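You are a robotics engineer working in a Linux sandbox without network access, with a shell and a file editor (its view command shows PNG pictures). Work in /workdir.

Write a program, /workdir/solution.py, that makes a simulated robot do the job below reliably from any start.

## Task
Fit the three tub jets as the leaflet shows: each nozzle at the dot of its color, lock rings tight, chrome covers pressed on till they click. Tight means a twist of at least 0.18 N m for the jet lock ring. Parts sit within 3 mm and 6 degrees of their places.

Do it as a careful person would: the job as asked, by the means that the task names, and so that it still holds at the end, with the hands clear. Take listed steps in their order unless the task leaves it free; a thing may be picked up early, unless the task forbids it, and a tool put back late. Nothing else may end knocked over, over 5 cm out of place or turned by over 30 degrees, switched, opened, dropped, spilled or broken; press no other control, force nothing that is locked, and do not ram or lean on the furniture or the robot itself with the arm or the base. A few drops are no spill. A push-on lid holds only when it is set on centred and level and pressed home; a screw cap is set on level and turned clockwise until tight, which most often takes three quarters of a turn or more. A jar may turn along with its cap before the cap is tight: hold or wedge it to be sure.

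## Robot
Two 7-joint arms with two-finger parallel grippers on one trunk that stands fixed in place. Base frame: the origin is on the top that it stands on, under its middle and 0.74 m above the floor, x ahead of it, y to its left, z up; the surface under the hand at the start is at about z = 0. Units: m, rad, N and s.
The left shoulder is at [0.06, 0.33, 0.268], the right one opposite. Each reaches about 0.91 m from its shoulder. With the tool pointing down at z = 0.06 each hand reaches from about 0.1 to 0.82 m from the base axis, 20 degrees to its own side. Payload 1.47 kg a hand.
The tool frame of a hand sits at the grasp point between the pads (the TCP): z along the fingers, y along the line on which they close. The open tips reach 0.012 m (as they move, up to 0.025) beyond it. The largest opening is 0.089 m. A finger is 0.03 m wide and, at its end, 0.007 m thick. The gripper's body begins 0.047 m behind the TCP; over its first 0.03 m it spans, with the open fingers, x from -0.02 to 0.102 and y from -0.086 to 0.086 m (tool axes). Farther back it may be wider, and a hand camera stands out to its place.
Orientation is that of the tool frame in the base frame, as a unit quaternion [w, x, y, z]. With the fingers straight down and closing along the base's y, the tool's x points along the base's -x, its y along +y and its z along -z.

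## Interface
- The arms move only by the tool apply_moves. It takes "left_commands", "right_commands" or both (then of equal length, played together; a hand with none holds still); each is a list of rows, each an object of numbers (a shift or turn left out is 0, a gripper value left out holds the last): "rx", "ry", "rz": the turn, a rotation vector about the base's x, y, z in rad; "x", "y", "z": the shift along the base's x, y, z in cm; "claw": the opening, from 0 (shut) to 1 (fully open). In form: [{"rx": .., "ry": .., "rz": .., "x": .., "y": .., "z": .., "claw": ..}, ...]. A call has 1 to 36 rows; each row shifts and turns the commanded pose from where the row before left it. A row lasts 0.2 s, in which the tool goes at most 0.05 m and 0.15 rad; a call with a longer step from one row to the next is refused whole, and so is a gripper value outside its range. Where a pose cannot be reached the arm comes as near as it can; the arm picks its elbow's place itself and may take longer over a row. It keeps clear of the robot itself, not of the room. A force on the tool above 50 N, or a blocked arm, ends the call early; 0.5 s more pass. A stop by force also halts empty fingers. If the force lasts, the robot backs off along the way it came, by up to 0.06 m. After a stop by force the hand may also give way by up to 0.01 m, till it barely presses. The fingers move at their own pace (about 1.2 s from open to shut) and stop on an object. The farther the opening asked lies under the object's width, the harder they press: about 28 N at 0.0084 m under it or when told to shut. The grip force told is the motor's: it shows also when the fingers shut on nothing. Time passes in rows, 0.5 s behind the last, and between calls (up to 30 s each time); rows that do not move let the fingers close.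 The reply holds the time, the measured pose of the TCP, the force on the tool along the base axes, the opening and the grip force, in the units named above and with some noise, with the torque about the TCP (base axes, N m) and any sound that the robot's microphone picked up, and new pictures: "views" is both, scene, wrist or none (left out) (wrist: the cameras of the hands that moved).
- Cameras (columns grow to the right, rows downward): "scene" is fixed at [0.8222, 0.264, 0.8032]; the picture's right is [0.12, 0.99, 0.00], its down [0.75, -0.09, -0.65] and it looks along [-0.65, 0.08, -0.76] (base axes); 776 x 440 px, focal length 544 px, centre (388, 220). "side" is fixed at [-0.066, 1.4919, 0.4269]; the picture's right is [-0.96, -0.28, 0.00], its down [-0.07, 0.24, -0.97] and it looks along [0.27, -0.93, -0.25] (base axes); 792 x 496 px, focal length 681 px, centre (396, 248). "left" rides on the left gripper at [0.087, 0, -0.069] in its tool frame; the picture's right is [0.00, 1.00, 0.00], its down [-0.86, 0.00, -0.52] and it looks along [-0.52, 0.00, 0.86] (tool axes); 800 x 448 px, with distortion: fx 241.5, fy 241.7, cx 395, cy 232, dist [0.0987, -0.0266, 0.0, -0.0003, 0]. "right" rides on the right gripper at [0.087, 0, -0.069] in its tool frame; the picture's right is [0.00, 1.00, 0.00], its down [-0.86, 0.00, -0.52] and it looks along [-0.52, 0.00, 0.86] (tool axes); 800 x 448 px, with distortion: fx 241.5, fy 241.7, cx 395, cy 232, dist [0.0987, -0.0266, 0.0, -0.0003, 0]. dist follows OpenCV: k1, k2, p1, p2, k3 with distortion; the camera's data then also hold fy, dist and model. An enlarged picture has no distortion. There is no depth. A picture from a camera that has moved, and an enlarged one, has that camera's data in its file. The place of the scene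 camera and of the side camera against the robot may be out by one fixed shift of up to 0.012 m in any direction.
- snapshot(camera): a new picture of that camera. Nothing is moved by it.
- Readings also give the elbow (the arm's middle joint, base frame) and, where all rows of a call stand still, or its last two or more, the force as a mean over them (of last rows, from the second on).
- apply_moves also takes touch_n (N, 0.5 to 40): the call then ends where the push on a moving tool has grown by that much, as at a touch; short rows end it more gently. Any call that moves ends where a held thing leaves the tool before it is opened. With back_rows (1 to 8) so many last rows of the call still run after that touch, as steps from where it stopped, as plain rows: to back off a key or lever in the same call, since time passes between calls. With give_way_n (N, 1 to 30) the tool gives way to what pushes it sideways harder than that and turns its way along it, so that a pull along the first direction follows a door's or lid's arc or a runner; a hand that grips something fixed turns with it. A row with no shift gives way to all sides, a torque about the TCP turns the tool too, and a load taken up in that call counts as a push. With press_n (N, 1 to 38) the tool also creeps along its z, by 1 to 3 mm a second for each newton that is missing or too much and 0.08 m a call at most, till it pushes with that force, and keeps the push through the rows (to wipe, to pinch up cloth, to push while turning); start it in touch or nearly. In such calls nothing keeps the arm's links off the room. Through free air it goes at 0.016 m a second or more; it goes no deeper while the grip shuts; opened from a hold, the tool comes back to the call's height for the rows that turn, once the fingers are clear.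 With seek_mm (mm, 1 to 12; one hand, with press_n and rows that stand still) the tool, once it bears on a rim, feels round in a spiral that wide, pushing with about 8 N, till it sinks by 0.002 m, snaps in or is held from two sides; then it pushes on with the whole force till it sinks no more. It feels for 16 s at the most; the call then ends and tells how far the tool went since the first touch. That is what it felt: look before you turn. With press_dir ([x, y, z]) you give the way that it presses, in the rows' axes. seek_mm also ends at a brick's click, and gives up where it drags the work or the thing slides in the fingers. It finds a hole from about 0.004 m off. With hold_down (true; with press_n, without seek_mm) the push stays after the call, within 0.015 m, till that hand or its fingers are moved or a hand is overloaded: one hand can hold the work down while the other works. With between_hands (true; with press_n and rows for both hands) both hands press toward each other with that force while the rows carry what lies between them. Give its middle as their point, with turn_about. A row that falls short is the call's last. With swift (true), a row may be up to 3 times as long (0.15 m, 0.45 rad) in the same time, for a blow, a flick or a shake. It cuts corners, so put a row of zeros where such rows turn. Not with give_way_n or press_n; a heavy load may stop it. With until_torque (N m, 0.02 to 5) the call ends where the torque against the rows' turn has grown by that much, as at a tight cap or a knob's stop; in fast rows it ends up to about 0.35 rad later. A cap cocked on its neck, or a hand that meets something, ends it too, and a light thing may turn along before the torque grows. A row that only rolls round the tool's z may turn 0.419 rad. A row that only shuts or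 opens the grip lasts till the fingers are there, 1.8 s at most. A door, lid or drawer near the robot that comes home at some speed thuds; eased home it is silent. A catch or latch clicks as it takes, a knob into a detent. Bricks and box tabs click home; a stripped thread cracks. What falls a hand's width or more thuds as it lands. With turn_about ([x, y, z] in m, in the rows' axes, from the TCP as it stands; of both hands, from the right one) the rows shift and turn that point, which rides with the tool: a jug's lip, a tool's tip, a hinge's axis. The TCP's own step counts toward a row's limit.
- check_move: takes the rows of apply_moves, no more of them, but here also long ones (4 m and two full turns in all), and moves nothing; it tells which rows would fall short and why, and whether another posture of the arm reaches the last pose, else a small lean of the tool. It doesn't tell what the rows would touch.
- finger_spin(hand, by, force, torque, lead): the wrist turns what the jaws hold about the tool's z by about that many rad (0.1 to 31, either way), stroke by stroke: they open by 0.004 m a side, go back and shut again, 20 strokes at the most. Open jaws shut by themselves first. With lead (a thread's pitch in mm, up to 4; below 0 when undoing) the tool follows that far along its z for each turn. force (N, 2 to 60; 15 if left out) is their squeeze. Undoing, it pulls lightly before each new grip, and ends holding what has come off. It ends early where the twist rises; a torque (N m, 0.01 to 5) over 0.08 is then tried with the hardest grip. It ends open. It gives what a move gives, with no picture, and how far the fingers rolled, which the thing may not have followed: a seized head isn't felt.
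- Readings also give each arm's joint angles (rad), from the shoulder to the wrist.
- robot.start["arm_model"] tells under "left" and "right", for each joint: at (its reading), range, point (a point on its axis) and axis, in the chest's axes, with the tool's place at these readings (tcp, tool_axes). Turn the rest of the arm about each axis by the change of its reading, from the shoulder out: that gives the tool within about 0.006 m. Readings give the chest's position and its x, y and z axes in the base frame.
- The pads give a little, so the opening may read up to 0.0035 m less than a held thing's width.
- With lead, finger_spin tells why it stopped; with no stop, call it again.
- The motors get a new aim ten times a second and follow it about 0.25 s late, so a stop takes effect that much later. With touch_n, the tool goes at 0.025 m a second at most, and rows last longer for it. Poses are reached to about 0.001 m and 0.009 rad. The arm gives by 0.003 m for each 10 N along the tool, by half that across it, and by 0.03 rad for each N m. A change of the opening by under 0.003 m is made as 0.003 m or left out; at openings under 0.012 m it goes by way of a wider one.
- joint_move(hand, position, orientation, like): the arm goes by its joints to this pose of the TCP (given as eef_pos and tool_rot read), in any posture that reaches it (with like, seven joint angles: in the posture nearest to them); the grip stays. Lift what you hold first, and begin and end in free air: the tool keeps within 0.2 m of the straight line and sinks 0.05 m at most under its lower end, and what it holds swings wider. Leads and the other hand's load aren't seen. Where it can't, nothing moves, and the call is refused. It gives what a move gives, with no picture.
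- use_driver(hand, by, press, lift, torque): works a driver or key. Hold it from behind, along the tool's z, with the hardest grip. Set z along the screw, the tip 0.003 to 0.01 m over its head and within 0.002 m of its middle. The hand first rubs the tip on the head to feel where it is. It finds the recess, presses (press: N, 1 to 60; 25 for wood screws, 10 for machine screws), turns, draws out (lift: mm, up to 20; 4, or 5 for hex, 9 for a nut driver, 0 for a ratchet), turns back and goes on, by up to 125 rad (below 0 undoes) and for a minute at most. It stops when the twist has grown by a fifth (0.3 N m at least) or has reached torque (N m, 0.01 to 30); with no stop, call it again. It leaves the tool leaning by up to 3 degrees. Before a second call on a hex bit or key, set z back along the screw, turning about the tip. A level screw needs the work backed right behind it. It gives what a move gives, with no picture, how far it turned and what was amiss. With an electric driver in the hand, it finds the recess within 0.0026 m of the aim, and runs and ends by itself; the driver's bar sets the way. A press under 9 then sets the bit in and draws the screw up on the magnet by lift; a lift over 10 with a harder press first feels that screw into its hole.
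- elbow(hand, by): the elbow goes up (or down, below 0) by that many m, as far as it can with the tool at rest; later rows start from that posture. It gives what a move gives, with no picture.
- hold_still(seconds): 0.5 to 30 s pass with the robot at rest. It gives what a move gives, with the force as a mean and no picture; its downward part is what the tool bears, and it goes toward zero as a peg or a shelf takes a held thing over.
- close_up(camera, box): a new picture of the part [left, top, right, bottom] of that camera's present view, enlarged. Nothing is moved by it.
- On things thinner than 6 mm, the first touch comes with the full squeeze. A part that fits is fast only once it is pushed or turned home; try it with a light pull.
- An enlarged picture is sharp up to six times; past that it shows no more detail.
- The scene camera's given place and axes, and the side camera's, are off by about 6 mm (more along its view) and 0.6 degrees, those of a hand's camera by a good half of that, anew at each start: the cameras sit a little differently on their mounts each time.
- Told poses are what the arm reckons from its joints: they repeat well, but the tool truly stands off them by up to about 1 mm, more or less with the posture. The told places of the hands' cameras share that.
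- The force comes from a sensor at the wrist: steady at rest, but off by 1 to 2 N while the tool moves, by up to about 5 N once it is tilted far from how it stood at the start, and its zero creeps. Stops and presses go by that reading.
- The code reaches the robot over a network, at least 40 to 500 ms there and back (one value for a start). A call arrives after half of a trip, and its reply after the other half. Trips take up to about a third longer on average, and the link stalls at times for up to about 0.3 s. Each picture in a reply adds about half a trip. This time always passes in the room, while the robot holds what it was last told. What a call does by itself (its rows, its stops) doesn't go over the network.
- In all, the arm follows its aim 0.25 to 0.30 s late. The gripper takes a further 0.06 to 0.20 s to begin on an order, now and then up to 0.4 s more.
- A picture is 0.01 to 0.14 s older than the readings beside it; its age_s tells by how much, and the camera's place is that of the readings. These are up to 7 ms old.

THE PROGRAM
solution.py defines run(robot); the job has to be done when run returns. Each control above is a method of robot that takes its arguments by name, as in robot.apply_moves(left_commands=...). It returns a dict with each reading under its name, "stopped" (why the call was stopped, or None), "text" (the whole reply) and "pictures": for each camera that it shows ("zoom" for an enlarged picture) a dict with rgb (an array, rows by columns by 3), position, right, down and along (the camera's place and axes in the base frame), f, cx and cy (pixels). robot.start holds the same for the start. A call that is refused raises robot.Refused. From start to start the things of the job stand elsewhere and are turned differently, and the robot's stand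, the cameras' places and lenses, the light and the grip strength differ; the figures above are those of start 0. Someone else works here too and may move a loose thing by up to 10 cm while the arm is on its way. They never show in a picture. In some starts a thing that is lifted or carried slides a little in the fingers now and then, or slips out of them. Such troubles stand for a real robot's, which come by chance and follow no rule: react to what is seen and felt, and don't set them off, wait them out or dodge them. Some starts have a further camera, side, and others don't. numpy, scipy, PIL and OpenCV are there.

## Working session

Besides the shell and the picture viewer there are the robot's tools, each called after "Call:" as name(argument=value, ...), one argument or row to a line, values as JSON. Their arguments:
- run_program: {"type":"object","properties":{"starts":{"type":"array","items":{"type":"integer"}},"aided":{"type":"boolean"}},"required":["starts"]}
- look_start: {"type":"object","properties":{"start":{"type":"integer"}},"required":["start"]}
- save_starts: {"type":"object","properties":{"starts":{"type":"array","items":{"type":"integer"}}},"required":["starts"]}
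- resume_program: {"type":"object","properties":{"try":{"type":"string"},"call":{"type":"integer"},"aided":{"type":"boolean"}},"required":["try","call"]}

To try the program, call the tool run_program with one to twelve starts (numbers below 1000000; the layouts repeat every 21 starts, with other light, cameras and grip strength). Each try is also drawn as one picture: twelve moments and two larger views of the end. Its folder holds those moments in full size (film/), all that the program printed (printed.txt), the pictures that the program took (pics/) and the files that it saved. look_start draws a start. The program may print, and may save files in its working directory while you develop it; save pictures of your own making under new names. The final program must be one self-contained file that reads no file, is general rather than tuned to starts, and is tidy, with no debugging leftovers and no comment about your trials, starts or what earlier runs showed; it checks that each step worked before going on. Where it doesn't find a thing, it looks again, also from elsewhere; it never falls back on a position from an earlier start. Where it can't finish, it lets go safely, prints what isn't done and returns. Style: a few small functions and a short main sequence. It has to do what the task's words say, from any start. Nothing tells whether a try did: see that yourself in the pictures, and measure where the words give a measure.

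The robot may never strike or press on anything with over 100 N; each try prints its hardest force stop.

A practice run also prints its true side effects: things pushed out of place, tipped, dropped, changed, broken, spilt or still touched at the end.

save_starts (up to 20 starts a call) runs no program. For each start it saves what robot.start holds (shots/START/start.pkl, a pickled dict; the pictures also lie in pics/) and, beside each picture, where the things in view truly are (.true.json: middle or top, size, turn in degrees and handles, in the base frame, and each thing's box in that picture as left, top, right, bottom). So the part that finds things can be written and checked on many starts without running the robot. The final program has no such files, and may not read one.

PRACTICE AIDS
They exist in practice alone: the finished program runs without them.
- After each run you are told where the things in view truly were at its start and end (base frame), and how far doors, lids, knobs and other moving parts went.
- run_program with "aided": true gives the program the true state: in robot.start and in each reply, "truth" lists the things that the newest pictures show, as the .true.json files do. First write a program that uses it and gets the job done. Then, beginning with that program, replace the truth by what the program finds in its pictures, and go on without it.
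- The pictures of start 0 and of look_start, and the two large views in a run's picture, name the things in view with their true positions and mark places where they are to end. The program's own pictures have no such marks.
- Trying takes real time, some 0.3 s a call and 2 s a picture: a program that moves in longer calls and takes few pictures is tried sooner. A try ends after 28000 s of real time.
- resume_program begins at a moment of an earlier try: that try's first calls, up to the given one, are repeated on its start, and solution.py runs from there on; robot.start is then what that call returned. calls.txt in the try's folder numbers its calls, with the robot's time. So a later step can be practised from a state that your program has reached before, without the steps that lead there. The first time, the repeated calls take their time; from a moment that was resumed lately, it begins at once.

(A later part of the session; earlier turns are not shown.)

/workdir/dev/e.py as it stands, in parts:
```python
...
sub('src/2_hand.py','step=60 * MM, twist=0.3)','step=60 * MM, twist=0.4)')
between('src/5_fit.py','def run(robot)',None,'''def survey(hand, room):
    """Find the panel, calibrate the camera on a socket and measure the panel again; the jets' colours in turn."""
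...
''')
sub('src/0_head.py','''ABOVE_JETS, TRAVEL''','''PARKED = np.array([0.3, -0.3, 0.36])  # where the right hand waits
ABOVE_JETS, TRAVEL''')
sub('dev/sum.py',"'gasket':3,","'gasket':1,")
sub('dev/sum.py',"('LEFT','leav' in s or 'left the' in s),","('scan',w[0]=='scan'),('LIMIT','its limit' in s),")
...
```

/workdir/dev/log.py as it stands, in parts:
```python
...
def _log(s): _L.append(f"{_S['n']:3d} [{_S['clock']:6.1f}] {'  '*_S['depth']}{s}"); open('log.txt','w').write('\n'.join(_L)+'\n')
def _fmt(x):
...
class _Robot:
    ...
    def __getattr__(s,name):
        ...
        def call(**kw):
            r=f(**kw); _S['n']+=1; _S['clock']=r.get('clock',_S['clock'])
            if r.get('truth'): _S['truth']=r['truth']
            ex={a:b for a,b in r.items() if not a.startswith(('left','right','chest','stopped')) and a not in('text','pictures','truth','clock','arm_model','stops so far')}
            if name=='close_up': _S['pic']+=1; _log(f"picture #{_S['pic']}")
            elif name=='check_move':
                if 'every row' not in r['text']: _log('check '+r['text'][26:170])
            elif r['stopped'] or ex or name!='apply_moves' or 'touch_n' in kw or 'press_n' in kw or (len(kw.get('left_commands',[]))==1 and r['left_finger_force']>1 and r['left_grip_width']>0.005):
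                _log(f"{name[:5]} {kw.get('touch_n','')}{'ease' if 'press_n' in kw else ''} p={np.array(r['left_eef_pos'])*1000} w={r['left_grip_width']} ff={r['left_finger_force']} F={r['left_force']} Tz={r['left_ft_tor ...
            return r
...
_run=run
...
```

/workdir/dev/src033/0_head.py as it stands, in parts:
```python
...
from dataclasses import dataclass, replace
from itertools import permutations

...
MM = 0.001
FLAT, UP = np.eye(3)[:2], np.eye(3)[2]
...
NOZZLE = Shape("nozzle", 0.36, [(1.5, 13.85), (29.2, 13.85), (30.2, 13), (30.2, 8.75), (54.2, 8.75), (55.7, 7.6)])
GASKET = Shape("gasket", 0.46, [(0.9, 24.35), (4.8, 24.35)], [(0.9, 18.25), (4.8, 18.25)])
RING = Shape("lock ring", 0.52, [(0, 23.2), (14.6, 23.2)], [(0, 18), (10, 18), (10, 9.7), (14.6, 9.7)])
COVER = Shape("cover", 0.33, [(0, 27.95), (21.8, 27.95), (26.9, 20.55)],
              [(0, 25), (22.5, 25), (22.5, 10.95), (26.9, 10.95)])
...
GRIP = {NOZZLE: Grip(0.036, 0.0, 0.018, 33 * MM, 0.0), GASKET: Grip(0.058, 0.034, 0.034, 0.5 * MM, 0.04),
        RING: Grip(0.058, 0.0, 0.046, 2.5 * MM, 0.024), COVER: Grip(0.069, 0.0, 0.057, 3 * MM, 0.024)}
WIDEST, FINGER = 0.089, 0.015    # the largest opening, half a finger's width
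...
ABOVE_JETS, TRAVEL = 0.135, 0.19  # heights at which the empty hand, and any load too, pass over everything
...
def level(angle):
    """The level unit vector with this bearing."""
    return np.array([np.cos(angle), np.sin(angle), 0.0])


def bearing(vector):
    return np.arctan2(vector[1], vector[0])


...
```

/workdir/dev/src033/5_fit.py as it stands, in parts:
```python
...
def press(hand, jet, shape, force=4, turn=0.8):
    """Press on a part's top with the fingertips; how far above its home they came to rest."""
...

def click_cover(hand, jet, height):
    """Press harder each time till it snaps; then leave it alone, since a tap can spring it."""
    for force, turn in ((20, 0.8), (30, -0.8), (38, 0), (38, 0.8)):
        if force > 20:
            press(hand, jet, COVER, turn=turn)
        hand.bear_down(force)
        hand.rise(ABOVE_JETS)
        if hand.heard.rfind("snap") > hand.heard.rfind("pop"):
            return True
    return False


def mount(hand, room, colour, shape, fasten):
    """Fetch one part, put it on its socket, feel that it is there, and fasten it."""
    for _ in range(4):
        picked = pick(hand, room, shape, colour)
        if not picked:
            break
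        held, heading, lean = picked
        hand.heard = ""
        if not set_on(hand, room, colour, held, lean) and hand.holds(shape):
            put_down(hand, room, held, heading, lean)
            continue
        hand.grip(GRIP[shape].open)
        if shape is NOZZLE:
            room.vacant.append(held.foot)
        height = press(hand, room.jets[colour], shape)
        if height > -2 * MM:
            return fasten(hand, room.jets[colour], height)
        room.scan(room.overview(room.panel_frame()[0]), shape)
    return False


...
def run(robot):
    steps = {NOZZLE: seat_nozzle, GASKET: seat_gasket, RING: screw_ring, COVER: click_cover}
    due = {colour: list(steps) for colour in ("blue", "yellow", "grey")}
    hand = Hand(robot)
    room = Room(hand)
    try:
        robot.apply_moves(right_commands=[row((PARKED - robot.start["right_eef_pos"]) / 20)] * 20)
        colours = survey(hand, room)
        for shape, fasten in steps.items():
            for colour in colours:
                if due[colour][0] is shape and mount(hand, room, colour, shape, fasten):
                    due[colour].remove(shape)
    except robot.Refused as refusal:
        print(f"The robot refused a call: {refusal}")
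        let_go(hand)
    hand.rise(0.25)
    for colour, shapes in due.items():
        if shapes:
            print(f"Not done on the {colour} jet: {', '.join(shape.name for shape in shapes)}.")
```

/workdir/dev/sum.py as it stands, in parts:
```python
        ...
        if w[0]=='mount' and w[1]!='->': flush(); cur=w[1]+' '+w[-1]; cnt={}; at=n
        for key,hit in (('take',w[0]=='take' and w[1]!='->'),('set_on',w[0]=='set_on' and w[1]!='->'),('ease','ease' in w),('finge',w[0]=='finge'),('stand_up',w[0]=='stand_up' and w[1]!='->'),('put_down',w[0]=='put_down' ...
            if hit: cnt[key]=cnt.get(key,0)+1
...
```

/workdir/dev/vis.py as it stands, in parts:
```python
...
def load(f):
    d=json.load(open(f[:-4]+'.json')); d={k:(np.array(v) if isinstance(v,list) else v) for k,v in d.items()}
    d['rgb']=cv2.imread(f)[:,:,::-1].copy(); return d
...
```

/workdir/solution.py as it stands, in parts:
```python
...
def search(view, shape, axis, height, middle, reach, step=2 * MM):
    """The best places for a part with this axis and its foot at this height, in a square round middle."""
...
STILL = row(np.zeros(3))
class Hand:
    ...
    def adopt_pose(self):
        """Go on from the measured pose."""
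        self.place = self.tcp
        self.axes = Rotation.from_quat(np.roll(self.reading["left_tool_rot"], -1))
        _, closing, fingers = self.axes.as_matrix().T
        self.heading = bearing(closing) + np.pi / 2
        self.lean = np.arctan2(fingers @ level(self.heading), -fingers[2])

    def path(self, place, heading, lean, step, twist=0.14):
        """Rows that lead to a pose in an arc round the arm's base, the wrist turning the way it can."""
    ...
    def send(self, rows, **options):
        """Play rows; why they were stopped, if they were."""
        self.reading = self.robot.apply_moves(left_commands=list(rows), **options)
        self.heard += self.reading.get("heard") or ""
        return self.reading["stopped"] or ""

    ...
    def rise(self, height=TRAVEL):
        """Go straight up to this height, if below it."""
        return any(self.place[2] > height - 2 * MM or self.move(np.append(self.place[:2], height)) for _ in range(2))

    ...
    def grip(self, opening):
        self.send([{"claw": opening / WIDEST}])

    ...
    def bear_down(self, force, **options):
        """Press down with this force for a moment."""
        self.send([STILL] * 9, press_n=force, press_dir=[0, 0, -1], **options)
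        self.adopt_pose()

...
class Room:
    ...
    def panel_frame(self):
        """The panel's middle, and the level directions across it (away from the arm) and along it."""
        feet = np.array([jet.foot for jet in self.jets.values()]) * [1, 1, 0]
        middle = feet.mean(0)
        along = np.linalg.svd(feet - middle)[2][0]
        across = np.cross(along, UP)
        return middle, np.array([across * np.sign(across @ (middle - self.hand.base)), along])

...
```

```bash
cd /workdir; grep -h -o "heard[^}]*" runs/02[0-6]_start*/log.txt 2>/dev/null | sort | uniq -c; ls runs/033_start47/film; grep -n "mount .* cover" runs/033_start42/log.txt runs/033_start47/log.txt | cut -c1-100; sed -n 1,200p dev/log.py | grep -n "text" | head -3
```

```text
      1 heard': 'pop'
     12 heard': 'snap'
00_0s.png
01_26s.png
02_73s.png
03_97s.png
04_124s.png
05_177s.png
06_222s.png
07_307s.png
08_382s.png
09_540s.png
10_870s.png
11_939s.png
runs/033_start42/log.txt:346:389 [ 974.7] mount grey cover
runs/033_start42/log.txt:373:417 [1027.6] mount yellow cover
runs/033_start42/log.txt:400:445 [1080.1] mount blue cover
runs/033_start47/log.txt:329:339 [ 755.2] mount grey cover
runs/033_start47/log.txt:356:367 [ 799.8] mount yellow cover
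runs/033_start47/log.txt:383:395 [ 844.2] mount blue cover
24:            ex={a:b for a,b in r.items() if not a.startswith(('left','right','chest','stopped')) and a not in('text','pictures','truth','clock','arm_model','stops so far')}
27:                if 'every row' not in r['text']: _log('check '+r['text'][26:170])
```

```bash
cd /workdir; python3 - <<'EOF'
import json,glob
f=sorted(glob.glob('shots/*/*.true.json')+glob.glob('shots/*/pics/*.true.json'))
print(len(f),f[:3]); print(json.dumps(json.load(open(f[0])))[:900])
EOF
grep -n "mount blue nozzle" -A3 runs/033_start52/log.txt | head -3; grep -n "MOVE" runs/033_start44/log.txt | head -3; grep -n -B3 -A3 "MOVE" runs/033_start44/log.txt | sed -E "s/ +/ /g" | head -8 | cut -c1-160
```

```text
84 ['shots/0/pics/000_left.true.json', 'shots/0/pics/000_right.true.json', 'shots/0/pics/000_scene.true.json']
{"time_s": 0.0, "things": [{"name": "blue jet nozzle", "centre": [0.22, 0.669, 0.035], "size": [0.027, 0.027, 0.056], "yaw": -157.0, "tilt": 0, "foot_top_z": [0.007, 0.063], "box": [356, 166, 377, 192]}, {"name": "jet gasket", "centre": [0.213, 0.135, 0.017], "size": [0.048, 0.048, 0.005], "yaw": -90.0, "tilt": 0, "foot_top_z": [0.014, 0.019], "box": [-36, 149, -3, 184]}, {"name": "yellow jet nozzle", "centre": [0.161, 0.568, 0.035], "size": [0.027, 0.027, 0.056], "yaw": 11.0, "tilt": 0, "foot_top_z": [0.007, 0.063], "box": [267, 120, 303, 148]}, {"name": "jet gasket", "centre": [0.258, 0.05, 0.017], "size": [0.048, 0.048, 0.005], "yaw": -90.0, "tilt": 0, "foot_top_z": [0.014, 0.019], "box": [-56, 182, -23, 214]}, {"name": "grey jet nozzle", "centre": [0.257, 0.575, 0.035], "size": [0.027, 0.027, 0.056], "yaw": 31.0, "tilt": 0, "foot_top_z": [0.007, 0.063], "box": [292, 188, 320, 217]}, 
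120: 87 [ 188.8] mount blue nozzle
121- 90 [ 194.5]   picture #27
122- 90 [ 194.5]   scan 1.2s <nozzle blue [162.8 739.2   1.3] ax=[0. 0. 1.] s=0.51>
169:135 [ 235.6]   MOVE [254.6 249.7 135. ] -> False
201:175 [ 296.5]   MOVE [254.4 350.5 135. ] -> False
291:286 [ 551.8]   MOVE [253.  349.7 135. ] -> False
166-132 [ 230.1] apply 3 p=[254.5 249.9 86.5] w=0.0496 ff=28.4 F=[0.1, 0.1, -1.5] Tz=0.0 row 8: touch 
167-133 [ 232.7] apply ease p=[254.6 249.7 80.2] w=0.0496 ff=28.1 F=[-2.9, 1.8, 17.0] Tz=0.11 
168-133 [ 232.7] set_on -> True
169:135 [ 235.6] MOVE [254.6 249.7 135. ] -> False
170-140 [ 242.9] apply 4 p=[254.1 249.1 91.2] w=0.0391 ff=0.1 F=[-0.2, 0.1, -0.2] Tz=0.01 row 9: touch 
171-140 [ 242.9] press (gasket) -> 0.0055
172-145 [ 251.3] apply 20 p=[254.3 248.7 86.2] w=0.0391 ff=0.0 F=[-1.6, 0.2, 2.5] Tz=-0.01 row 16: touch 
--
```

View /workdir/runs/033_start47/film/11_939s.png

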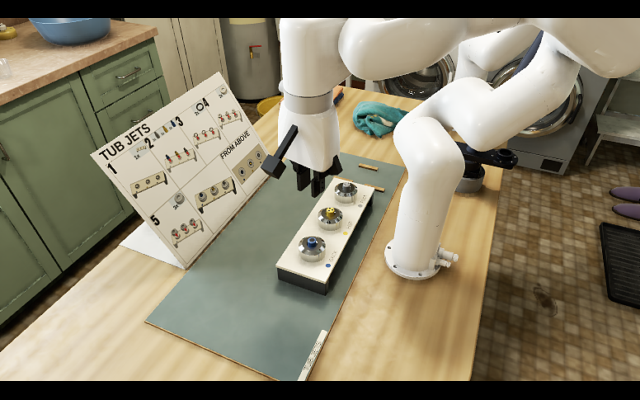

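```bash
cd /workdir; python3 - <<'EOF'
p='src/5_fit.py'; s=open(p).read()
a=s.index('def click_cover'); b=s.index('def mount')
s=s[:a]+'''def click_cover(hand, jet, height, covered):
    """Press till snaps outnumber pops by the number of covers, as a touch on any jet can spring a fitted one."""
    covered.insert(0, jet)
    for (force, turn), cover in [((20, 0.8), jet), *product(((30, -0.8), (38, 0), (38, 0.8)), covered)]:
        if force > 20:
            press(hand, cover, COVER, turn=turn)
        hand.bear_down(force)
        hand.rise(ABOVE_JETS)
        if hand.heard.count("snap") - hand.heard.count("pop") >= len(covered):
            return True
    return False


'''+s[b:]
s=s.replace('''        hand.heard = ""\n''','')
s=s.replace("COVER: click_cover}","COVER: partial(click_cover, covered=[])}")
open(p,'w').write(s)
p='src/0_head.py'; s=open(p).read()
s=s.replace("from itertools import permutations","from functools import partial\nfrom itertools import permutations, product")
open(p,'w').write(s)
p='dev/sum.py'; s=open(p).read()
s=s.replace("('MOVEFAIL',w[0]=='MOVE')","('MOVEFAIL',w[0]=='MOVE' and not re.search(r'(135|190)\\. *\\]',s))")
open(p,'w').write(s)
EOF
cat > dev/drop.py <<'EOF'


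# ======== practice only: let go of the part somewhere along its first carry
_D={'armed':False,'done':set(),'rng':None}
_hover=hover
def hover(hand, room, colour, height, lean):
    if _D['rng'] is None: _D['rng']=np.random.default_rng(int(abs(hand.mount).sum()*1e7)+_SEED)
    key=(colour,round(hand.opening,2) if hand.opening<0.025 or hand.opening>0.052 else _D['shape'])
    key=(colour,_D['shape'])
    if key not in _D['done'] and _D['shape'] in _KINDS:
        _D['done'].add(key)
        jet=room.jets[colour]
        heading = bearing(jet.foot - hand.base) + 0.8
        spot, clear = jet.foot * [1, 1, 0] - 0.04 * level(heading), max(height, ABOVE_JETS)
        hand.rise(clear)
        rows=hand.path(spot+clear*UP,heading,lean,40*MM)
        k=int(_D['rng'].integers(0,len(rows)))
        rows=[dict(r) for r in rows[:k+2]]+[dict(STILL)]
        rows[k]['claw']=min(hand.opening+0.02,WIDEST)/WIDEST
        before=hand.robot.snapshot(camera='scene').get('truth') or []
        hand.send(rows); hand.adopt_pose(); hand.grip(GRIP[_D['shape']].shut); hand.send([STILL]*5)
        after=hand.robot.snapshot(camera='scene').get('truth') or []
        after+=[q for q in hand.robot.snapshot(camera='left').get('truth') or [] if q not in after and not any(q['name']==a['name'] and np.allclose(q['centre'],a['centre']) for a in after)]
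        new=[q for q in after if ('jet' in q['name']) and not any(q['name']==b['name'] and np.linalg.norm(np.subtract(q['centre'],b['centre']))<0.003 for b in before)]
        mid=room.panel_frame()[0]
        _log(f"DROP {colour} {_D['shape'].name} row {k}/{len(hand.path(spot+clear*UP,heading,lean,40*MM))+k} at {_fmt(hand.tcp-mid)}: "+'; '.join(f"{q['name']} {_fmt(np.array(q['centre'])-mid)} tilt {q['tilt']}" for q in new))
    return _hover(hand, room, colour, height, lean)
_mount=mount
def mount(hand, room, colour, shape, fasten):
    _D['shape']=shape
    return _mount(hand, room, colour, shape, fasten)
_KINDS=(NOZZLE,GASKET,RING,COVER); _SEED=0
EOF
cat src/*.py dev/log.py dev/drop.py > solution.py; python3 -c "import ast;ast.parse(open('solution.py').read())"
```

```text
(no output)
```

Call:
run_program(
  starts=[0,2,4,6,7,9],
  aided=true,
)

```text
start 0: the program crashed; ended at 70 s after 39 calls; force stops 0; side effects: jet nozzle0 is still touched; picture: runs/034_start0/film.png
truly, at the start (base frame, m): blue jet nozzle middle [0.22, 0.669, 0.035], turned -157.0 degrees; jet gasket middle [0.213, 0.135, 0.017], turned -90.0 degrees; yellow jet nozzle middle [0.161, 0.568, 0.035], turned 11.0 degrees; jet gasket middle [0.258, 0.05, 0.017], turned -90.0 degrees; grey jet nozzle middle [0.257, 0.575, 0.035], turned 31.0 degrees; jet gasket middle [0.303, 0.135, 0.017], turned -90.0 degrees; jet lock ring middle [0.429, 0.598, 0.015], turned -170.0 degrees; chrome jet cover middle [0.382, 0.286, 0.021], turned 135.0 degrees; jet lock ring middle [0.427, 0.499, 0.015], turned 41.0 degrees; chrome jet cover middle [0.408, 0.16, 0.021], turned -16.0 degrees; jet lock ring middle [0.409, 0.407, 0.015], turned -1.0 degrees; chrome jet cover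 middle [0.408, 0.04, 0.021], turned -62.0 degrees; teal pajama top middle [0.31, -0.228, 0.022], its own corners (two of the hem, then the upper outer ends) [[0.333, -0.279, 0.003], [0.304, -0.224, 0.002], [0.372, -0.196, 0.001], [0.195, -0.272, 0.002]], the middle of its top edge [0.275, -0.183, 0.002], 22% lying open
truly, at the end (base frame, m): blue jet nozzle middle [0.221, 0.669, 0.143], turned -157.0 degrees; jet gasket middle [0.213, 0.135, 0.017], turned -90.0 degrees; yellow jet nozzle middle [0.161, 0.568, 0.035], turned 11.0 degrees; jet gasket middle [0.258, 0.05, 0.017], turned -90.0 degrees; grey jet nozzle middle [0.257, 0.575, 0.035], turned 31.0 degrees; jet gasket middle [0.303, 0.135, 0.017], turned -90.0 degrees; jet lock ring middle [0.429, 0.598, 0.015], turned -170.0 degrees; chrome jet cover middle [0.382, 0.286, 0.021], turned 135.0 degrees; jet lock ring middle [0.427, 0.499, 0.015], turned 41.0 degrees; chrome jet cover middle [0.408, 0.16, 0.021], turned -16.0 degrees; jet lock ring middle [0.409, 0.407, 0.015], turned -1.0 degrees; chrome jet cover middle [0.408, 0.04, 0.021], turned -62.0 degrees; teal pajama top middle [0.31, -0.228, 0.022], its own corners (two of the hem, then the upper outer ends) [[0.333, -0.279, 0.003], [0.304, -0.224, 0.002], [0.372, -0.196, 0.001], [0.195, -0.272, 0.002]], the middle of its top edge [0.275, -0.183, 0.002], 22% lying open; jet panel middle [0.253, 0.35, 0.039], turned -90.0 degrees; tub jets board middle [0.328, 0.35, 0.007], turned -90.0 degrees; folded pajama top middle [0.577, -0.264, 0.031], turned 1.0 degrees
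Traceback (most recent call last):
  File "solution.py", line 943, in run
    _run(_Robot(robot)); _log(f'end cpu {_time.process_time():.0f}')
    ~~~~^^^^^^^^^^^^^^^
  File "solution.py", line 866, in run
    if due[colour][0] is shape and mount(hand, room, colour, shape, fasten):
                                   ~~~~~^^^^^^^^^^^^^^^^^^^^^^^^^^^^^^^^^^^
  File "solution.py", line 974, in mount
    return _mount(hand, room, colour, shape, fasten)
  File "solution.py", line 910, in g
    try: r=f(*a,**k)
           ~^^^^^^^^
  File "solution.py", line 826, in mount
    if not set_on(hand, room, colour, held, lean) and hand.holds(shape):
           ~~~~~~^^^^^^^^^^^^^^^^^^^^^^^^^^^^^^^^
  File "solution.py", line 910, in g
    try: r=f(*a,**k)
           ~^^^^^^^^
  File "solution.py", line 731, in set_on
    jet = hand.holds(shape) and hover(hand, room, colour, height, lean)
                                ~~~~~^^^^^^^^^^^^^^^^^^^^^^^^^^^^^^^^^^
  File "solution.py", line 963, in hover
    before=hand.robot.snapshot(camera='scene').get('truth') or []
           ~~~~~~~~~~~~~~~~~~~^^^^^^^^^^^^^^^^
  File "solution.py", line 903, in call
    _log(f"{name[:5]} {kw.get('touch_n','')}{'ease' if 'press_n' in kw else ''} p={np.array(r['left_eef_pos'])*1000} w={r['left_grip_width']} ff={r['left_finger_force']} F={r['left_force']} Tz={r['left_ft_torque'][2]} {(r['stopped'] or '').replace('stopped in ','').replace(' (left hand)','').replace('the force on the tool changed by as much as was asked','touch').split('; the comm')[0][:150]} {ex or ''}")
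                                                                                            ~^^^^^^^^^^^^^^^^
KeyError: 'left_eef_pos'

start 2: the program crashed; ended at 80 s after 49 calls; force stops 0; side effects: jet nozzle2 is still touched; picture: runs/034_start2/film.png
truly, at the start (base frame, m): blue jet nozzle middle [0.241, 0.691, 0.035], turned -65.0 degrees; jet gasket middle [0.213, 0.135, 0.017], turned -90.0 degrees; yellow jet nozzle middle [0.218, 0.575, 0.035], turned -90.0 degrees; jet gasket middle [0.258, 0.05, 0.017], turned -90.0 degrees; grey jet nozzle middle [0.27, 0.591, 0.035], turned 108.0 degrees; jet gasket middle [0.303, 0.135, 0.017], turned -90.0 degrees; jet lock ring middle [0.403, 0.6, 0.015], turned -90.0 degrees; chrome jet cover middle [0.403, 0.28, 0.021], turned -90.0 degrees; jet lock ring middle [0.434, 0.511, 0.015], turned -145.0 degrees; chrome jet cover middle [0.403, 0.19, 0.021], turned -90.0 degrees; jet lock ring middle [0.366, 0.411, 0.015], turned -130.0 degrees; chrome jet cover middle [0.375, 0.095, 0.021], turned 83.0 degrees; jet panel middle [0.253, 0.35, 0.039], turned -90.0 degrees; tub jets leaflet middle [0.6, 0.35, 0.133], turned -90.0 degrees; tub jets board middle [0.328, 0.35, 0.007], turned -90.0 degrees; teal pajama top middle [0.31, -0.228, 0.022], its own corners (two of the hem, then the upper outer ends) [[0.333, -0.279, 0.003], [0.304, -0.224, 0.002], [0.372, -0.196, 0.001], [0.195, -0.272, 0.002]], the middle of its top edge [0.275, -0.183, 0.002], 22% lying open
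truly, at the end (base frame, m): blue jet nozzle middle [0.241, 0.691, 0.035], turned -65.0 degrees; jet gasket middle [0.213, 0.135, 0.017], turned -90.0 degrees; yellow jet nozzle middle [0.218, 0.575, 0.035], turned -90.0 degrees; jet gasket middle [0.258, 0.05, 0.017], turned -90.0 degrees; grey jet nozzle middle [0.27, 0.591, 0.143], turned 108.0 degrees; jet gasket middle [0.303, 0.135, 0.017], turned -90.0 degrees; jet lock ring middle [0.403, 0.6, 0.015], turned -90.0 degrees; chrome jet cover middle [0.403, 0.28, 0.021], turned -90.0 degrees; jet lock ring middle [0.434, 0.511, 0.015], turned -145.0 degrees; chrome jet cover middle [0.403, 0.19, 0.021], turned -90.0 degrees; jet lock ring middle [0.366, 0.411, 0.015], turned -130.0 degrees; chrome jet cover middle [0.375, 0.095, 0.021], turned 83.0 degrees; jet panel middle [0.253, 0.35, 0.039], turned -90.0 degrees; tub jets board middle [0.328, 0.35, 0.007], turned -90.0 degrees; teal pajama top middle [0.31, -0.228, 0.022], its own corners (two of the hem, then the upper outer ends) [[0.333, -0.279, 0.003], [0.304, -0.224, 0.002], [0.372, -0.196, 0.001], [0.195, -0.272, 0.002]], the middle of its top edge [0.275, -0.183, 0.002], 22% lying open; tub jets leaflet middle [0.6, 0.35, 0.133], turned -90.0 degrees
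Traceback (most recent call last):
  File "solution.py", line 943, in run
    _run(_Robot(robot)); _log(f'end cpu {_time.process_time():.0f}')
    ~~~~^^^^^^^^^^^^^^^
  File "solution.py", line 866, in run
    if due[colour][0] is shape and mount(hand, room, colour, shape, fasten):
                                   ~~~~~^^^^^^^^^^^^^^^^^^^^^^^^^^^^^^^^^^^
  File "solution.py", line 974, in mount
    return _mount(hand, room, colour, shape, fasten)
  File "solution.py", line 910, in g
    try: r=f(*a,**k)
           ~^^^^^^^^
  File "solution.py", line 826, in mount
    if not set_on(hand, room, colour, held, lean) and hand.holds(shape):
           ~~~~~~^^^^^^^^^^^^^^^^^^^^^^^^^^^^^^^^
  File "solution.py", line 910, in g
    try: r=f(*a,**k)
           ~^^^^^^^^
  File "solution.py", line 731, in set_on
    jet = hand.holds(shape) and hover(hand, room, colour, height, lean)
                                ~~~~~^^^^^^^^^^^^^^^^^^^^^^^^^^^^^^^^^^
  File "solution.py", line 963, in hover
    before=hand.robot.snapshot(camera='scene').get('truth') or []
           ~~~~~~~~~~~~~~~~~~~^^^^^^^^^^^^^^^^
  File "solution.py", line 903, in call
    _log(f"{name[:5]} {kw.get('touch_n','')}{'ease' if 'press_n' in kw else ''} p={np.array(r['left_eef_pos'])*1000} w={r['left_grip_width']} ff={r['left_finger_force']} F={r['left_force']} Tz={r['left_ft_torque'][2]} {(r['stopped'] or '').replace('stopped in ','').replace(' (left hand)','').replace('the force on the tool changed by as much as was asked','touch').split('; the comm')[0][:150]} {ex or ''}")
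                                                                                            ~^^^^^^^^^^^^^^^^
KeyError: 'left_eef_pos'

start 4: the program crashed; ended at 86 s after 49 calls; force stops 0; side effects: jet nozzle2 is still touched; picture: runs/034_start4/film.png
truly, at the start (base frame, m): blue jet nozzle middle [0.317, 0.634, 0.035], turned -142.0 degrees; jet gasket middle [0.213, 0.135, 0.017], turned -90.0 degrees; yellow jet nozzle middle [0.226, 0.596, 0.035], turned -45.0 degrees; jet gasket middle [0.258, 0.05, 0.017], turned -90.0 degrees; grey jet nozzle middle [0.307, 0.58, 0.035], turned 31.0 degrees; jet gasket middle [0.303, 0.135, 0.017], turned -90.0 degrees; jet lock ring middle [0.403, 0.6, 0.015], turned -90.0 degrees; chrome jet cover middle [0.375, 0.293, 0.021], turned 8.0 degrees; jet lock ring middle [0.412, 0.516, 0.015], turned -90.0 degrees; chrome jet cover middle [0.431, 0.133, 0.021], turned -157.0 degrees; jet lock ring middle [0.403, 0.43, 0.015], turned -90.0 degrees; chrome jet cover middle [0.41, 0.042, 0.021], turned -21.0 degrees; tub jets leaflet middle [0.6, 0.35, 0.133], turned -90.0 degrees; jet panel middle [0.253, 0.35, 0.039], turned -90.0 degrees; teal pajama top middle [0.31, -0.228, 0.022], its own corners (two of the hem, then the upper outer ends) [[0.333, -0.279, 0.003], [0.304, -0.224, 0.002], [0.372, -0.196, 0.001], [0.195, -0.272, 0.002]], the middle of its top edge [0.275, -0.183, 0.002], 22% lying open; folded pajama top middle [0.577, -0.264, 0.031], turned 1.0 degrees
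truly, at the end (base frame, m): blue jet nozzle middle [0.317, 0.634, 0.035], turned -142.0 degrees; jet gasket middle [0.213, 0.135, 0.017], turned -90.0 degrees; yellow jet nozzle middle [0.226, 0.596, 0.035], turned -45.0 degrees; jet gasket middle [0.258, 0.05, 0.017], turned -90.0 degrees; grey jet nozzle middle [0.307, 0.58, 0.143], turned 31.0 degrees; jet gasket middle [0.303, 0.135, 0.017], turned -90.0 degrees; jet lock ring middle [0.403, 0.6, 0.015], turned -90.0 degrees; chrome jet cover middle [0.375, 0.293, 0.021], turned 8.0 degrees; jet lock ring middle [0.412, 0.516, 0.015], turned -90.0 degrees; chrome jet cover middle [0.431, 0.133, 0.021], turned -157.0 degrees; jet lock ring middle [0.403, 0.43, 0.015], turned -90.0 degrees; chrome jet cover middle [0.41, 0.042, 0.021], turned -21.0 degrees; jet panel middle [0.253, 0.35, 0.039], turned -90.0 degrees; tub jets board middle [0.328, 0.35, 0.007], turned -90.0 degrees; teal pajama top middle [0.31, -0.228, 0.022], its own corners (two of the hem, then the upper outer ends) [[0.333, -0.279, 0.003], [0.304, -0.224, 0.002], [0.372, -0.196, 0.001], [0.195, -0.272, 0.002]], the middle of its top edge [0.275, -0.183, 0.002], 22% lying open; tub jets leaflet middle [0.6, 0.35, 0.133], turned -90.0 degrees
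Traceback (most recent call last):
  File "solution.py", line 943, in run
    _run(_Robot(robot)); _log(f'end cpu {_time.process_time():.0f}')
    ~~~~^^^^^^^^^^^^^^^
  File "solution.py", line 866, in run
    if due[colour][0] is shape and mount(hand, room, colour, shape, fasten):
                                   ~~~~~^^^^^^^^^^^^^^^^^^^^^^^^^^^^^^^^^^^
  File "solution.py", line 974, in mount
    return _mount(hand, room, colour, shape, fasten)
  File "solution.py", line 910, in g
    try: r=f(*a,**k)
           ~^^^^^^^^
  File "solution.py", line 826, in mount
    if not set_on(hand, room, colour, held, lean) and hand.holds(shape):
           ~~~~~~^^^^^^^^^^^^^^^^^^^^^^^^^^^^^^^^
  File "solution.py", line 910, in g
    try: r=f(*a,**k)
           ~^^^^^^^^
  File "solution.py", line 731, in set_on
    jet = hand.holds(shape) and hover(hand, room, colour, height, lean)
                                ~~~~~^^^^^^^^^^^^^^^^^^^^^^^^^^^^^^^^^^
  File "solution.py", line 963, in hover
    before=hand.robot.snapshot(camera='scene').get('truth') or []
           ~~~~~~~~~~~~~~~~~~~^^^^^^^^^^^^^^^^
  File "solution.py", line 903, in call
    _log(f"{name[:5]} {kw.get('touch_n','')}{'ease' if 'press_n' in kw else ''} p={np.array(r['left_eef_pos'])*1000} w={r['left_grip_width']} ff={r['left_finger_force']} F={r['left_force']} Tz={r['left_ft_torque'][2]} {(r['stopped'] or '').replace('stopped in ','').replace(' (left hand)','').replace('the force on the tool changed by as much as was asked','touch').split('; the comm')[0][:150]} {ex or ''}")
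                                                                                            ~^^^^^^^^^^^^^^^^
KeyError: 'left_eef_pos'

start 6: the program crashed; ended at 59 s after 39 calls; force stops 0; side effects: jet nozzle0 is still touched; picture: runs/034_start6/film.png
truly, at the start (base frame, m): blue jet nozzle middle [0.195, 0.656, 0.035], turned 29.0 degrees; jet gasket middle [0.213, 0.135, 0.017], turned -90.0 degrees; yellow jet nozzle middle [0.108, 0.438, 0.028], turned 43.0 degrees; jet gasket middle [0.258, 0.05, 0.017], turned -90.0 degrees; grey jet nozzle middle [0.196, 0.564, 0.035], turned -50.0 degrees; jet gasket middle [0.303, 0.135, 0.017], turned -90.0 degrees; jet lock ring middle [0.403, 0.6, 0.015], turned -90.0 degrees; chrome jet cover middle [0.403, 0.28, 0.021], turned -90.0 degrees; jet lock ring middle [0.368, 0.53, 0.015], turned 172.0 degrees; chrome jet cover middle [0.403, 0.19, 0.021], turned -90.0 degrees; jet lock ring middle [0.361, 0.404, 0.015], turned 3.0 degrees; chrome jet cover middle [0.378, 0.075, 0.021], turned -137.0 degrees; jet panel middle [0.253, 0.35, 0.039], turned -90.0 degrees; tub jets board middle [0.328, 0.35, 0.007], turned -90.0 degrees; tub jets leaflet middle [0.6, 0.35, 0.133], turned -90.0 degrees; teal pajama top middle [0.31, -0.228, 0.022], its own corners (two of the hem, then the upper outer ends) [[0.333, -0.279, 0.003], [0.304, -0.224, 0.002], [0.372, -0.196, 0.001], [0.195, -0.272, 0.002]], the middle of its top edge [0.275, -0.183, 0.002], 22% lying open
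truly, at the end (base frame, m): blue jet nozzle middle [0.195, 0.656, 0.142], turned 29.0 degrees; jet gasket middle [0.213, 0.135, 0.017], turned -90.0 degrees; yellow jet nozzle middle [0.108, 0.438, 0.028], turned 43.0 degrees; jet gasket middle [0.258, 0.05, 0.017], turned -90.0 degrees; grey jet nozzle middle [0.196, 0.564, 0.035], turned -50.0 degrees; jet gasket middle [0.303, 0.135, 0.017], turned -90.0 degrees; jet lock ring middle [0.403, 0.6, 0.015], turned -90.0 degrees; chrome jet cover middle [0.403, 0.28, 0.021], turned -90.0 degrees; jet lock ring middle [0.368, 0.53, 0.015], turned 172.0 degrees; chrome jet cover middle [0.403, 0.19, 0.021], turned -90.0 degrees; jet lock ring middle [0.361, 0.404, 0.015], turned 3.0 degrees; chrome jet cover middle [0.378, 0.075, 0.021], turned -137.0 degrees; jet panel middle [0.253, 0.35, 0.039], turned -90.0 degrees; teal pajama top middle [0.31, -0.228, 0.022], its own corners (two of the hem, then the upper outer ends) [[0.333, -0.279, 0.003], [0.304, -0.224, 0.002], [0.372, -0.196, 0.001], [0.195, -0.272, 0.002]], the middle of its top edge [0.275, -0.183, 0.002], 22% lying open; tub jets board middle [0.328, 0.35, 0.007], turned -90.0 degrees; folded pajama top middle [0.577, -0.264, 0.031], turned 1.0 degrees
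Traceback (most recent call last):
  File "solution.py", line 943, in run
    _run(_Robot(robot)); _log(f'end cpu {_time.process_time():.0f}')
    ~~~~^^^^^^^^^^^^^^^
  File "solution.py", line 866, in run
    if due[colour][0] is shape and mount(hand, room, colour, shape, fasten):
                                   ~~~~~^^^^^^^^^^^^^^^^^^^^^^^^^^^^^^^^^^^
  File "solution.py", line 974, in mount
    return _mount(hand, room, colour, shape, fasten)
  File "solution.py", line 910, in g
    try: r=f(*a,**k)
           ~^^^^^^^^
  File "solution.py", line 826, in mount
    if not set_on(hand, room, colour, held, lean) and hand.holds(shape):
           ~~~~~~^^^^^^^^^^^^^^^^^^^^^^^^^^^^^^^^
  File "solution.py", line 910, in g
    try: r=f(*a,**k)
           ~^^^^^^^^
  File "solution.py", line 731, in set_on
    jet = hand.holds(shape) and hover(hand, room, colour, height, lean)
                                ~~~~~^^^^^^^^^^^^^^^^^^^^^^^^^^^^^^^^^^
  File "solution.py", line 963, in hover
    before=hand.robot.snapshot(camera='scene').get('truth') or []
           ~~~~~~~~~~~~~~~~~~~^^^^^^^^^^^^^^^^
  File "solution.py", line 903, in call
    _log(f"{name[:5]} {kw.get('touch_n','')}{'ease' if 'press_n' in kw else ''} p={np.array(r['left_eef_pos'])*1000} w={r['left_grip_width']} ff={r['left_finger_force']} F={r['left_force']} Tz={r['left_ft_torque'][2]} {(r['stopped'] or '').replace('stopped in ','').replace(' (left hand)','').replace('the force on the tool changed by as much as was asked','touch').split('; the comm')[0][:150]} {ex or ''}")
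                                                                                            ~^^^^^^^^^^^^^^^^
KeyError: 'left_eef_pos'

start 7: the program crashed; ended at 47 s after 31 calls; force stops 0; side effects: jet nozzle0 is still touched; picture: runs/034_start7/film.png
truly, at the start (base frame, m): blue jet nozzle middle [0.265, 0.509, 0.035], turned -124.0 degrees; jet gasket middle [0.213, 0.035, 0.017], turned -90.0 degrees; yellow jet nozzle middle [0.162, 0.489, 0.035], turned -63.0 degrees; jet gasket middle [0.258, -0.05, 0.017], turned -90.0 degrees; grey jet nozzle middle [0.211, 0.467, 0.035], turned -109.0 degrees; jet gasket middle [0.303, 0.035, 0.017], turned -90.0 degrees; jet lock ring middle [0.377, 0.488, 0.015], turned -156.0 degrees; chrome jet cover middle [0.376, 0.196, 0.021], turned -10.0 degrees; jet lock ring middle [0.437, 0.411, 0.015], turned -94.0 degrees; chrome jet cover middle [0.383, 0.093, 0.021], turned -73.0 degrees; jet lock ring middle [0.384, 0.319, 0.015], turned -47.0 degrees; chrome jet cover middle [0.444, -0.059, 0.021], turned 70.0 degrees; tub jets leaflet middle [0.6, 0.25, 0.133], turned -90.0 degrees; jet panel middle [0.253, 0.25, 0.039], turned -90.0 degrees; tub jets board middle [0.328, 0.25, 0.007], turned -90.0 degrees
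truly, at the end (base frame, m): blue jet nozzle middle [0.265, 0.508, 0.144], turned -124.0 degrees; jet gasket middle [0.213, 0.035, 0.017], turned -90.0 degrees; yellow jet nozzle middle [0.162, 0.489, 0.035], turned -63.0 degrees; jet gasket middle [0.258, -0.05, 0.017], turned -90.0 degrees; grey jet nozzle middle [0.211, 0.467, 0.035], turned -109.0 degrees; jet gasket middle [0.303, 0.035, 0.017], turned -90.0 degrees; jet lock ring middle [0.377, 0.488, 0.015], turned -156.0 degrees; chrome jet cover middle [0.376, 0.196, 0.021], turned -10.0 degrees; jet lock ring middle [0.437, 0.411, 0.015], turned -94.0 degrees; chrome jet cover middle [0.383, 0.093, 0.021], turned -73.0 degrees; jet lock ring middle [0.384, 0.319, 0.015], turned -47.0 degrees; chrome jet cover middle [0.444, -0.059, 0.021], turned 70.0 degrees; jet panel middle [0.253, 0.25, 0.039], turned -90.0 degrees; tub jets board middle [0.328, 0.25, 0.007], turned -90.0 degrees; teal pajama top middle [0.31, -0.328, 0.022], its own corners (two of the hem, then the upper outer ends) [[0.333, -0.379, 0.003], [0.304, -0.324, 0.002], [0.372, -0.296, 0.001], [0.195, -0.372, 0.002]], the middle of its top edge [0.275, -0.283, 0.002], 22% lying open; tub jets leaflet middle [0.6, 0.25, 0.133], turned -90.0 degrees
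Traceback (most recent call last):
  File "solution.py", line 943, in run
    _run(_Robot(robot)); _log(f'end cpu {_time.process_time():.0f}')
    ~~~~^^^^^^^^^^^^^^^
  File "solution.py", line 866, in run
    if due[colour][0] is shape and mount(hand, room, colour, shape, fasten):
                                   ~~~~~^^^^^^^^^^^^^^^^^^^^^^^^^^^^^^^^^^^
  File "solution.py", line 974, in mount
    return _mount(hand, room, colour, shape, fasten)
  File "solution.py", line 910, in g
    try: r=f(*a,**k)
           ~^^^^^^^^
  File "solution.py", line 826, in mount
    if not set_on(hand, room, colour, held, lean) and hand.holds(shape):
           ~~~~~~^^^^^^^^^^^^^^^^^^^^^^^^^^^^^^^^
  File "solution.py", line 910, in g
    try: r=f(*a,**k)
           ~^^^^^^^^
  File "solution.py", line 731, in set_on
    jet = hand.holds(shape) and hover(hand, room, colour, height, lean)
                                ~~~~~^^^^^^^^^^^^^^^^^^^^^^^^^^^^^^^^^^
  File "solution.py", line 963, in hover
    before=hand.robot.snapshot(camera='scene').get('truth') or []
           ~~~~~~~~~~~~~~~~~~~^^^^^^^^^^^^^^^^
  File "solution.py", line 903, in call
    _log(f"{name[:5]} {kw.get('touch_n','')}{'ease' if 'press_n' in kw else ''} p={np.array(r['left_eef_pos'])*1000} w={r['left_grip_width']} ff={r['left_finger_force']} F={r['left_force']} Tz={r['left_ft_torque'][2]} {(r['stopped'] or '').replace('stopped in ','').replace(' (left hand)','').replace('the force on the tool changed by as much as was asked','touch').split('; the comm')[0][:150]} {ex or ''}")
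                                                                                            ~^^^^^^^^^^^^^^^^
KeyError: 'left_eef_pos'

start 9: the program crashed; ended at 92 s after 44 calls; force stops 0; side effects: jet nozzle0 is still touched; picture: runs/034_start9/film.png
truly, at the start (base frame, m): blue jet nozzle middle [0.181, 0.778, 0.028], turned -10.0 degrees; jet gasket middle [0.213, 0.135, 0.017], turned -90.0 degrees; yellow jet nozzle middle [0.235, 0.56, 0.035], turned 1.0 degrees; jet gasket middle [0.258, 0.05, 0.017], turned -90.0 degrees; grey jet nozzle middle [0.33, 0.559, 0.035], turned 42.0 degrees; jet gasket middle [0.303, 0.135, 0.017], turned -90.0 degrees; jet lock ring middle [0.403, 0.6, 0.015], turned -90.0 degrees; chrome jet cover middle [0.403, 0.28, 0.021], turned -90.0 degrees; jet lock ring middle [0.397, 0.525, 0.015], turned 56.0 degrees; chrome jet cover middle [0.405, 0.211, 0.021], turned 0.0 degrees; jet lock ring middle [0.419, 0.447, 0.015], turned 5.0 degrees; chrome jet cover middle [0.374, 0.11, 0.021], turned 5.0 degrees; teal pajama top middle [0.31, -0.228, 0.022], its own corners (two of the hem, then the upper outer ends) [[0.333, -0.279, 0.003], [0.304, -0.224, 0.002], [0.372, -0.196, 0.001], [0.195, -0.272, 0.002]], the middle of its top edge [0.275, -0.183, 0.002], 22% lying open; folded pajama top middle [0.577, -0.264, 0.031], turned 1.0 degrees; folded pajama top middle [0.576, -0.256, 0.01], turned -1.0 degrees; tub jets leaflet middle [0.6, 0.35, 0.133], turned -90.0 degrees
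truly, at the end (base frame, m): blue jet nozzle middle [0.181, 0.779, 0.142], turned -10.0 degrees; jet gasket middle [0.213, 0.135, 0.017], turned -90.0 degrees; yellow jet nozzle middle [0.235, 0.56, 0.035], turned 1.0 degrees; jet gasket middle [0.258, 0.05, 0.017], turned -90.0 degrees; grey jet nozzle middle [0.33, 0.559, 0.035], turned 42.0 degrees; jet gasket middle [0.303, 0.135, 0.017], turned -90.0 degrees; jet lock ring middle [0.403, 0.6, 0.015], turned -90.0 degrees; chrome jet cover middle [0.403, 0.28, 0.021], turned -90.0 degrees; jet lock ring middle [0.397, 0.525, 0.015], turned 56.0 degrees; chrome jet cover middle [0.405, 0.211, 0.021], turned 0.0 degrees; jet lock ring middle [0.419, 0.447, 0.015], turned 5.0 degrees; chrome jet cover middle [0.374, 0.11, 0.021], turned 5.0 degrees; teal pajama top middle [0.31, -0.228, 0.022], its own corners (two of the hem, then the upper outer ends) [[0.333, -0.279, 0.003], [0.304, -0.224, 0.002], [0.372, -0.196, 0.001], [0.195, -0.272, 0.002]], the middle of its top edge [0.275, -0.183, 0.002], 22% lying open; tap repair board middle [0.32, 0.772, -0.196], turned 180.0 degrees; folded pajama top middle [0.577, -0.264, 0.031], turned 1.0 degrees; folded pajama top middle [0.576, -0.256, 0.01], turned -1.0 degrees
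Traceback (most recent call last):
  File "solution.py", line 943, in run
    _run(_Robot(robot)); _log(f'end cpu {_time.process_time():.0f}')
    ~~~~^^^^^^^^^^^^^^^
  File "solution.py", line 866, in run
    if due[colour][0] is shape and mount(hand, room, colour, shape, fasten):
                                   ~~~~~^^^^^^^^^^^^^^^^^^^^^^^^^^^^^^^^^^^
  File "solution.py", line 974, in mount
    return _mount(hand, room, colour, shape, fasten)
  File "solution.py", line 910, in g
    try: r=f(*a,**k)
           ~^^^^^^^^
  File "solution.py", line 826, in mount
    if not set_on(hand, room, colour, held, lean) and hand.holds(shape):
           ~~~~~~^^^^^^^^^^^^^^^^^^^^^^^^^^^^^^^^
  File "solution.py", line 910, in g
    try: r=f(*a,**k)
           ~^^^^^^^^
  File "solution.py", line 731, in set_on
    jet = hand.holds(shape) and hover(hand, room, colour, height, lean)
                                ~~~~~^^^^^^^^^^^^^^^^^^^^^^^^^^^^^^^^^^
  File "solution.py", line 963, in hover
    before=hand.robot.snapshot(camera='scene').get('truth') or []
           ~~~~~~~~~~~~~~~~~~~^^^^^^^^^^^^^^^^
  File "solution.py", line 903, in call
    _log(f"{name[:5]} {kw.get('touch_n','')}{'ease' if 'press_n' in kw else ''} p={np.array(r['left_eef_pos'])*1000} w={r['left_grip_width']} ff={r['left_finger_force']} F={r['left_force']} Tz={r['left_ft_torque'][2]} {(r['stopped'] or '').replace('stopped in ','').replace(' (left hand)','').replace('the force on the tool changed by as much as was asked','touch').split('; the comm')[0][:150]} {ex or ''}")
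                                                                                            ~^^^^^^^^^^^^^^^^
KeyError: 'left_eef_pos'
```

```bash
cd /workdir; python3 - <<'EOF'
p='dev/log.py'; s=open(p).read()
s=s.replace("            elif name=='check_move':","            elif name=='snapshot': pass\n            elif name=='check_move':")
s=s.replace("""    _run(_Robot(robot)); _log(f'end cpu {_time.process_time():.0f}')""","""    try: _run(_Robot(robot))
    except Exception:
        import traceback; _log('CRASH '+traceback.format_exc()[-1500:]); print('CRASH')
    _log(f'end cpu {_time.process_time():.0f}')""")
open(p,'w').write(s)
EOF
cat src/*.py dev/log.py dev/drop.py > solution.py; python3 -c "import ast;ast.parse(open('solution.py').read())"
```

```text
(no output)
```

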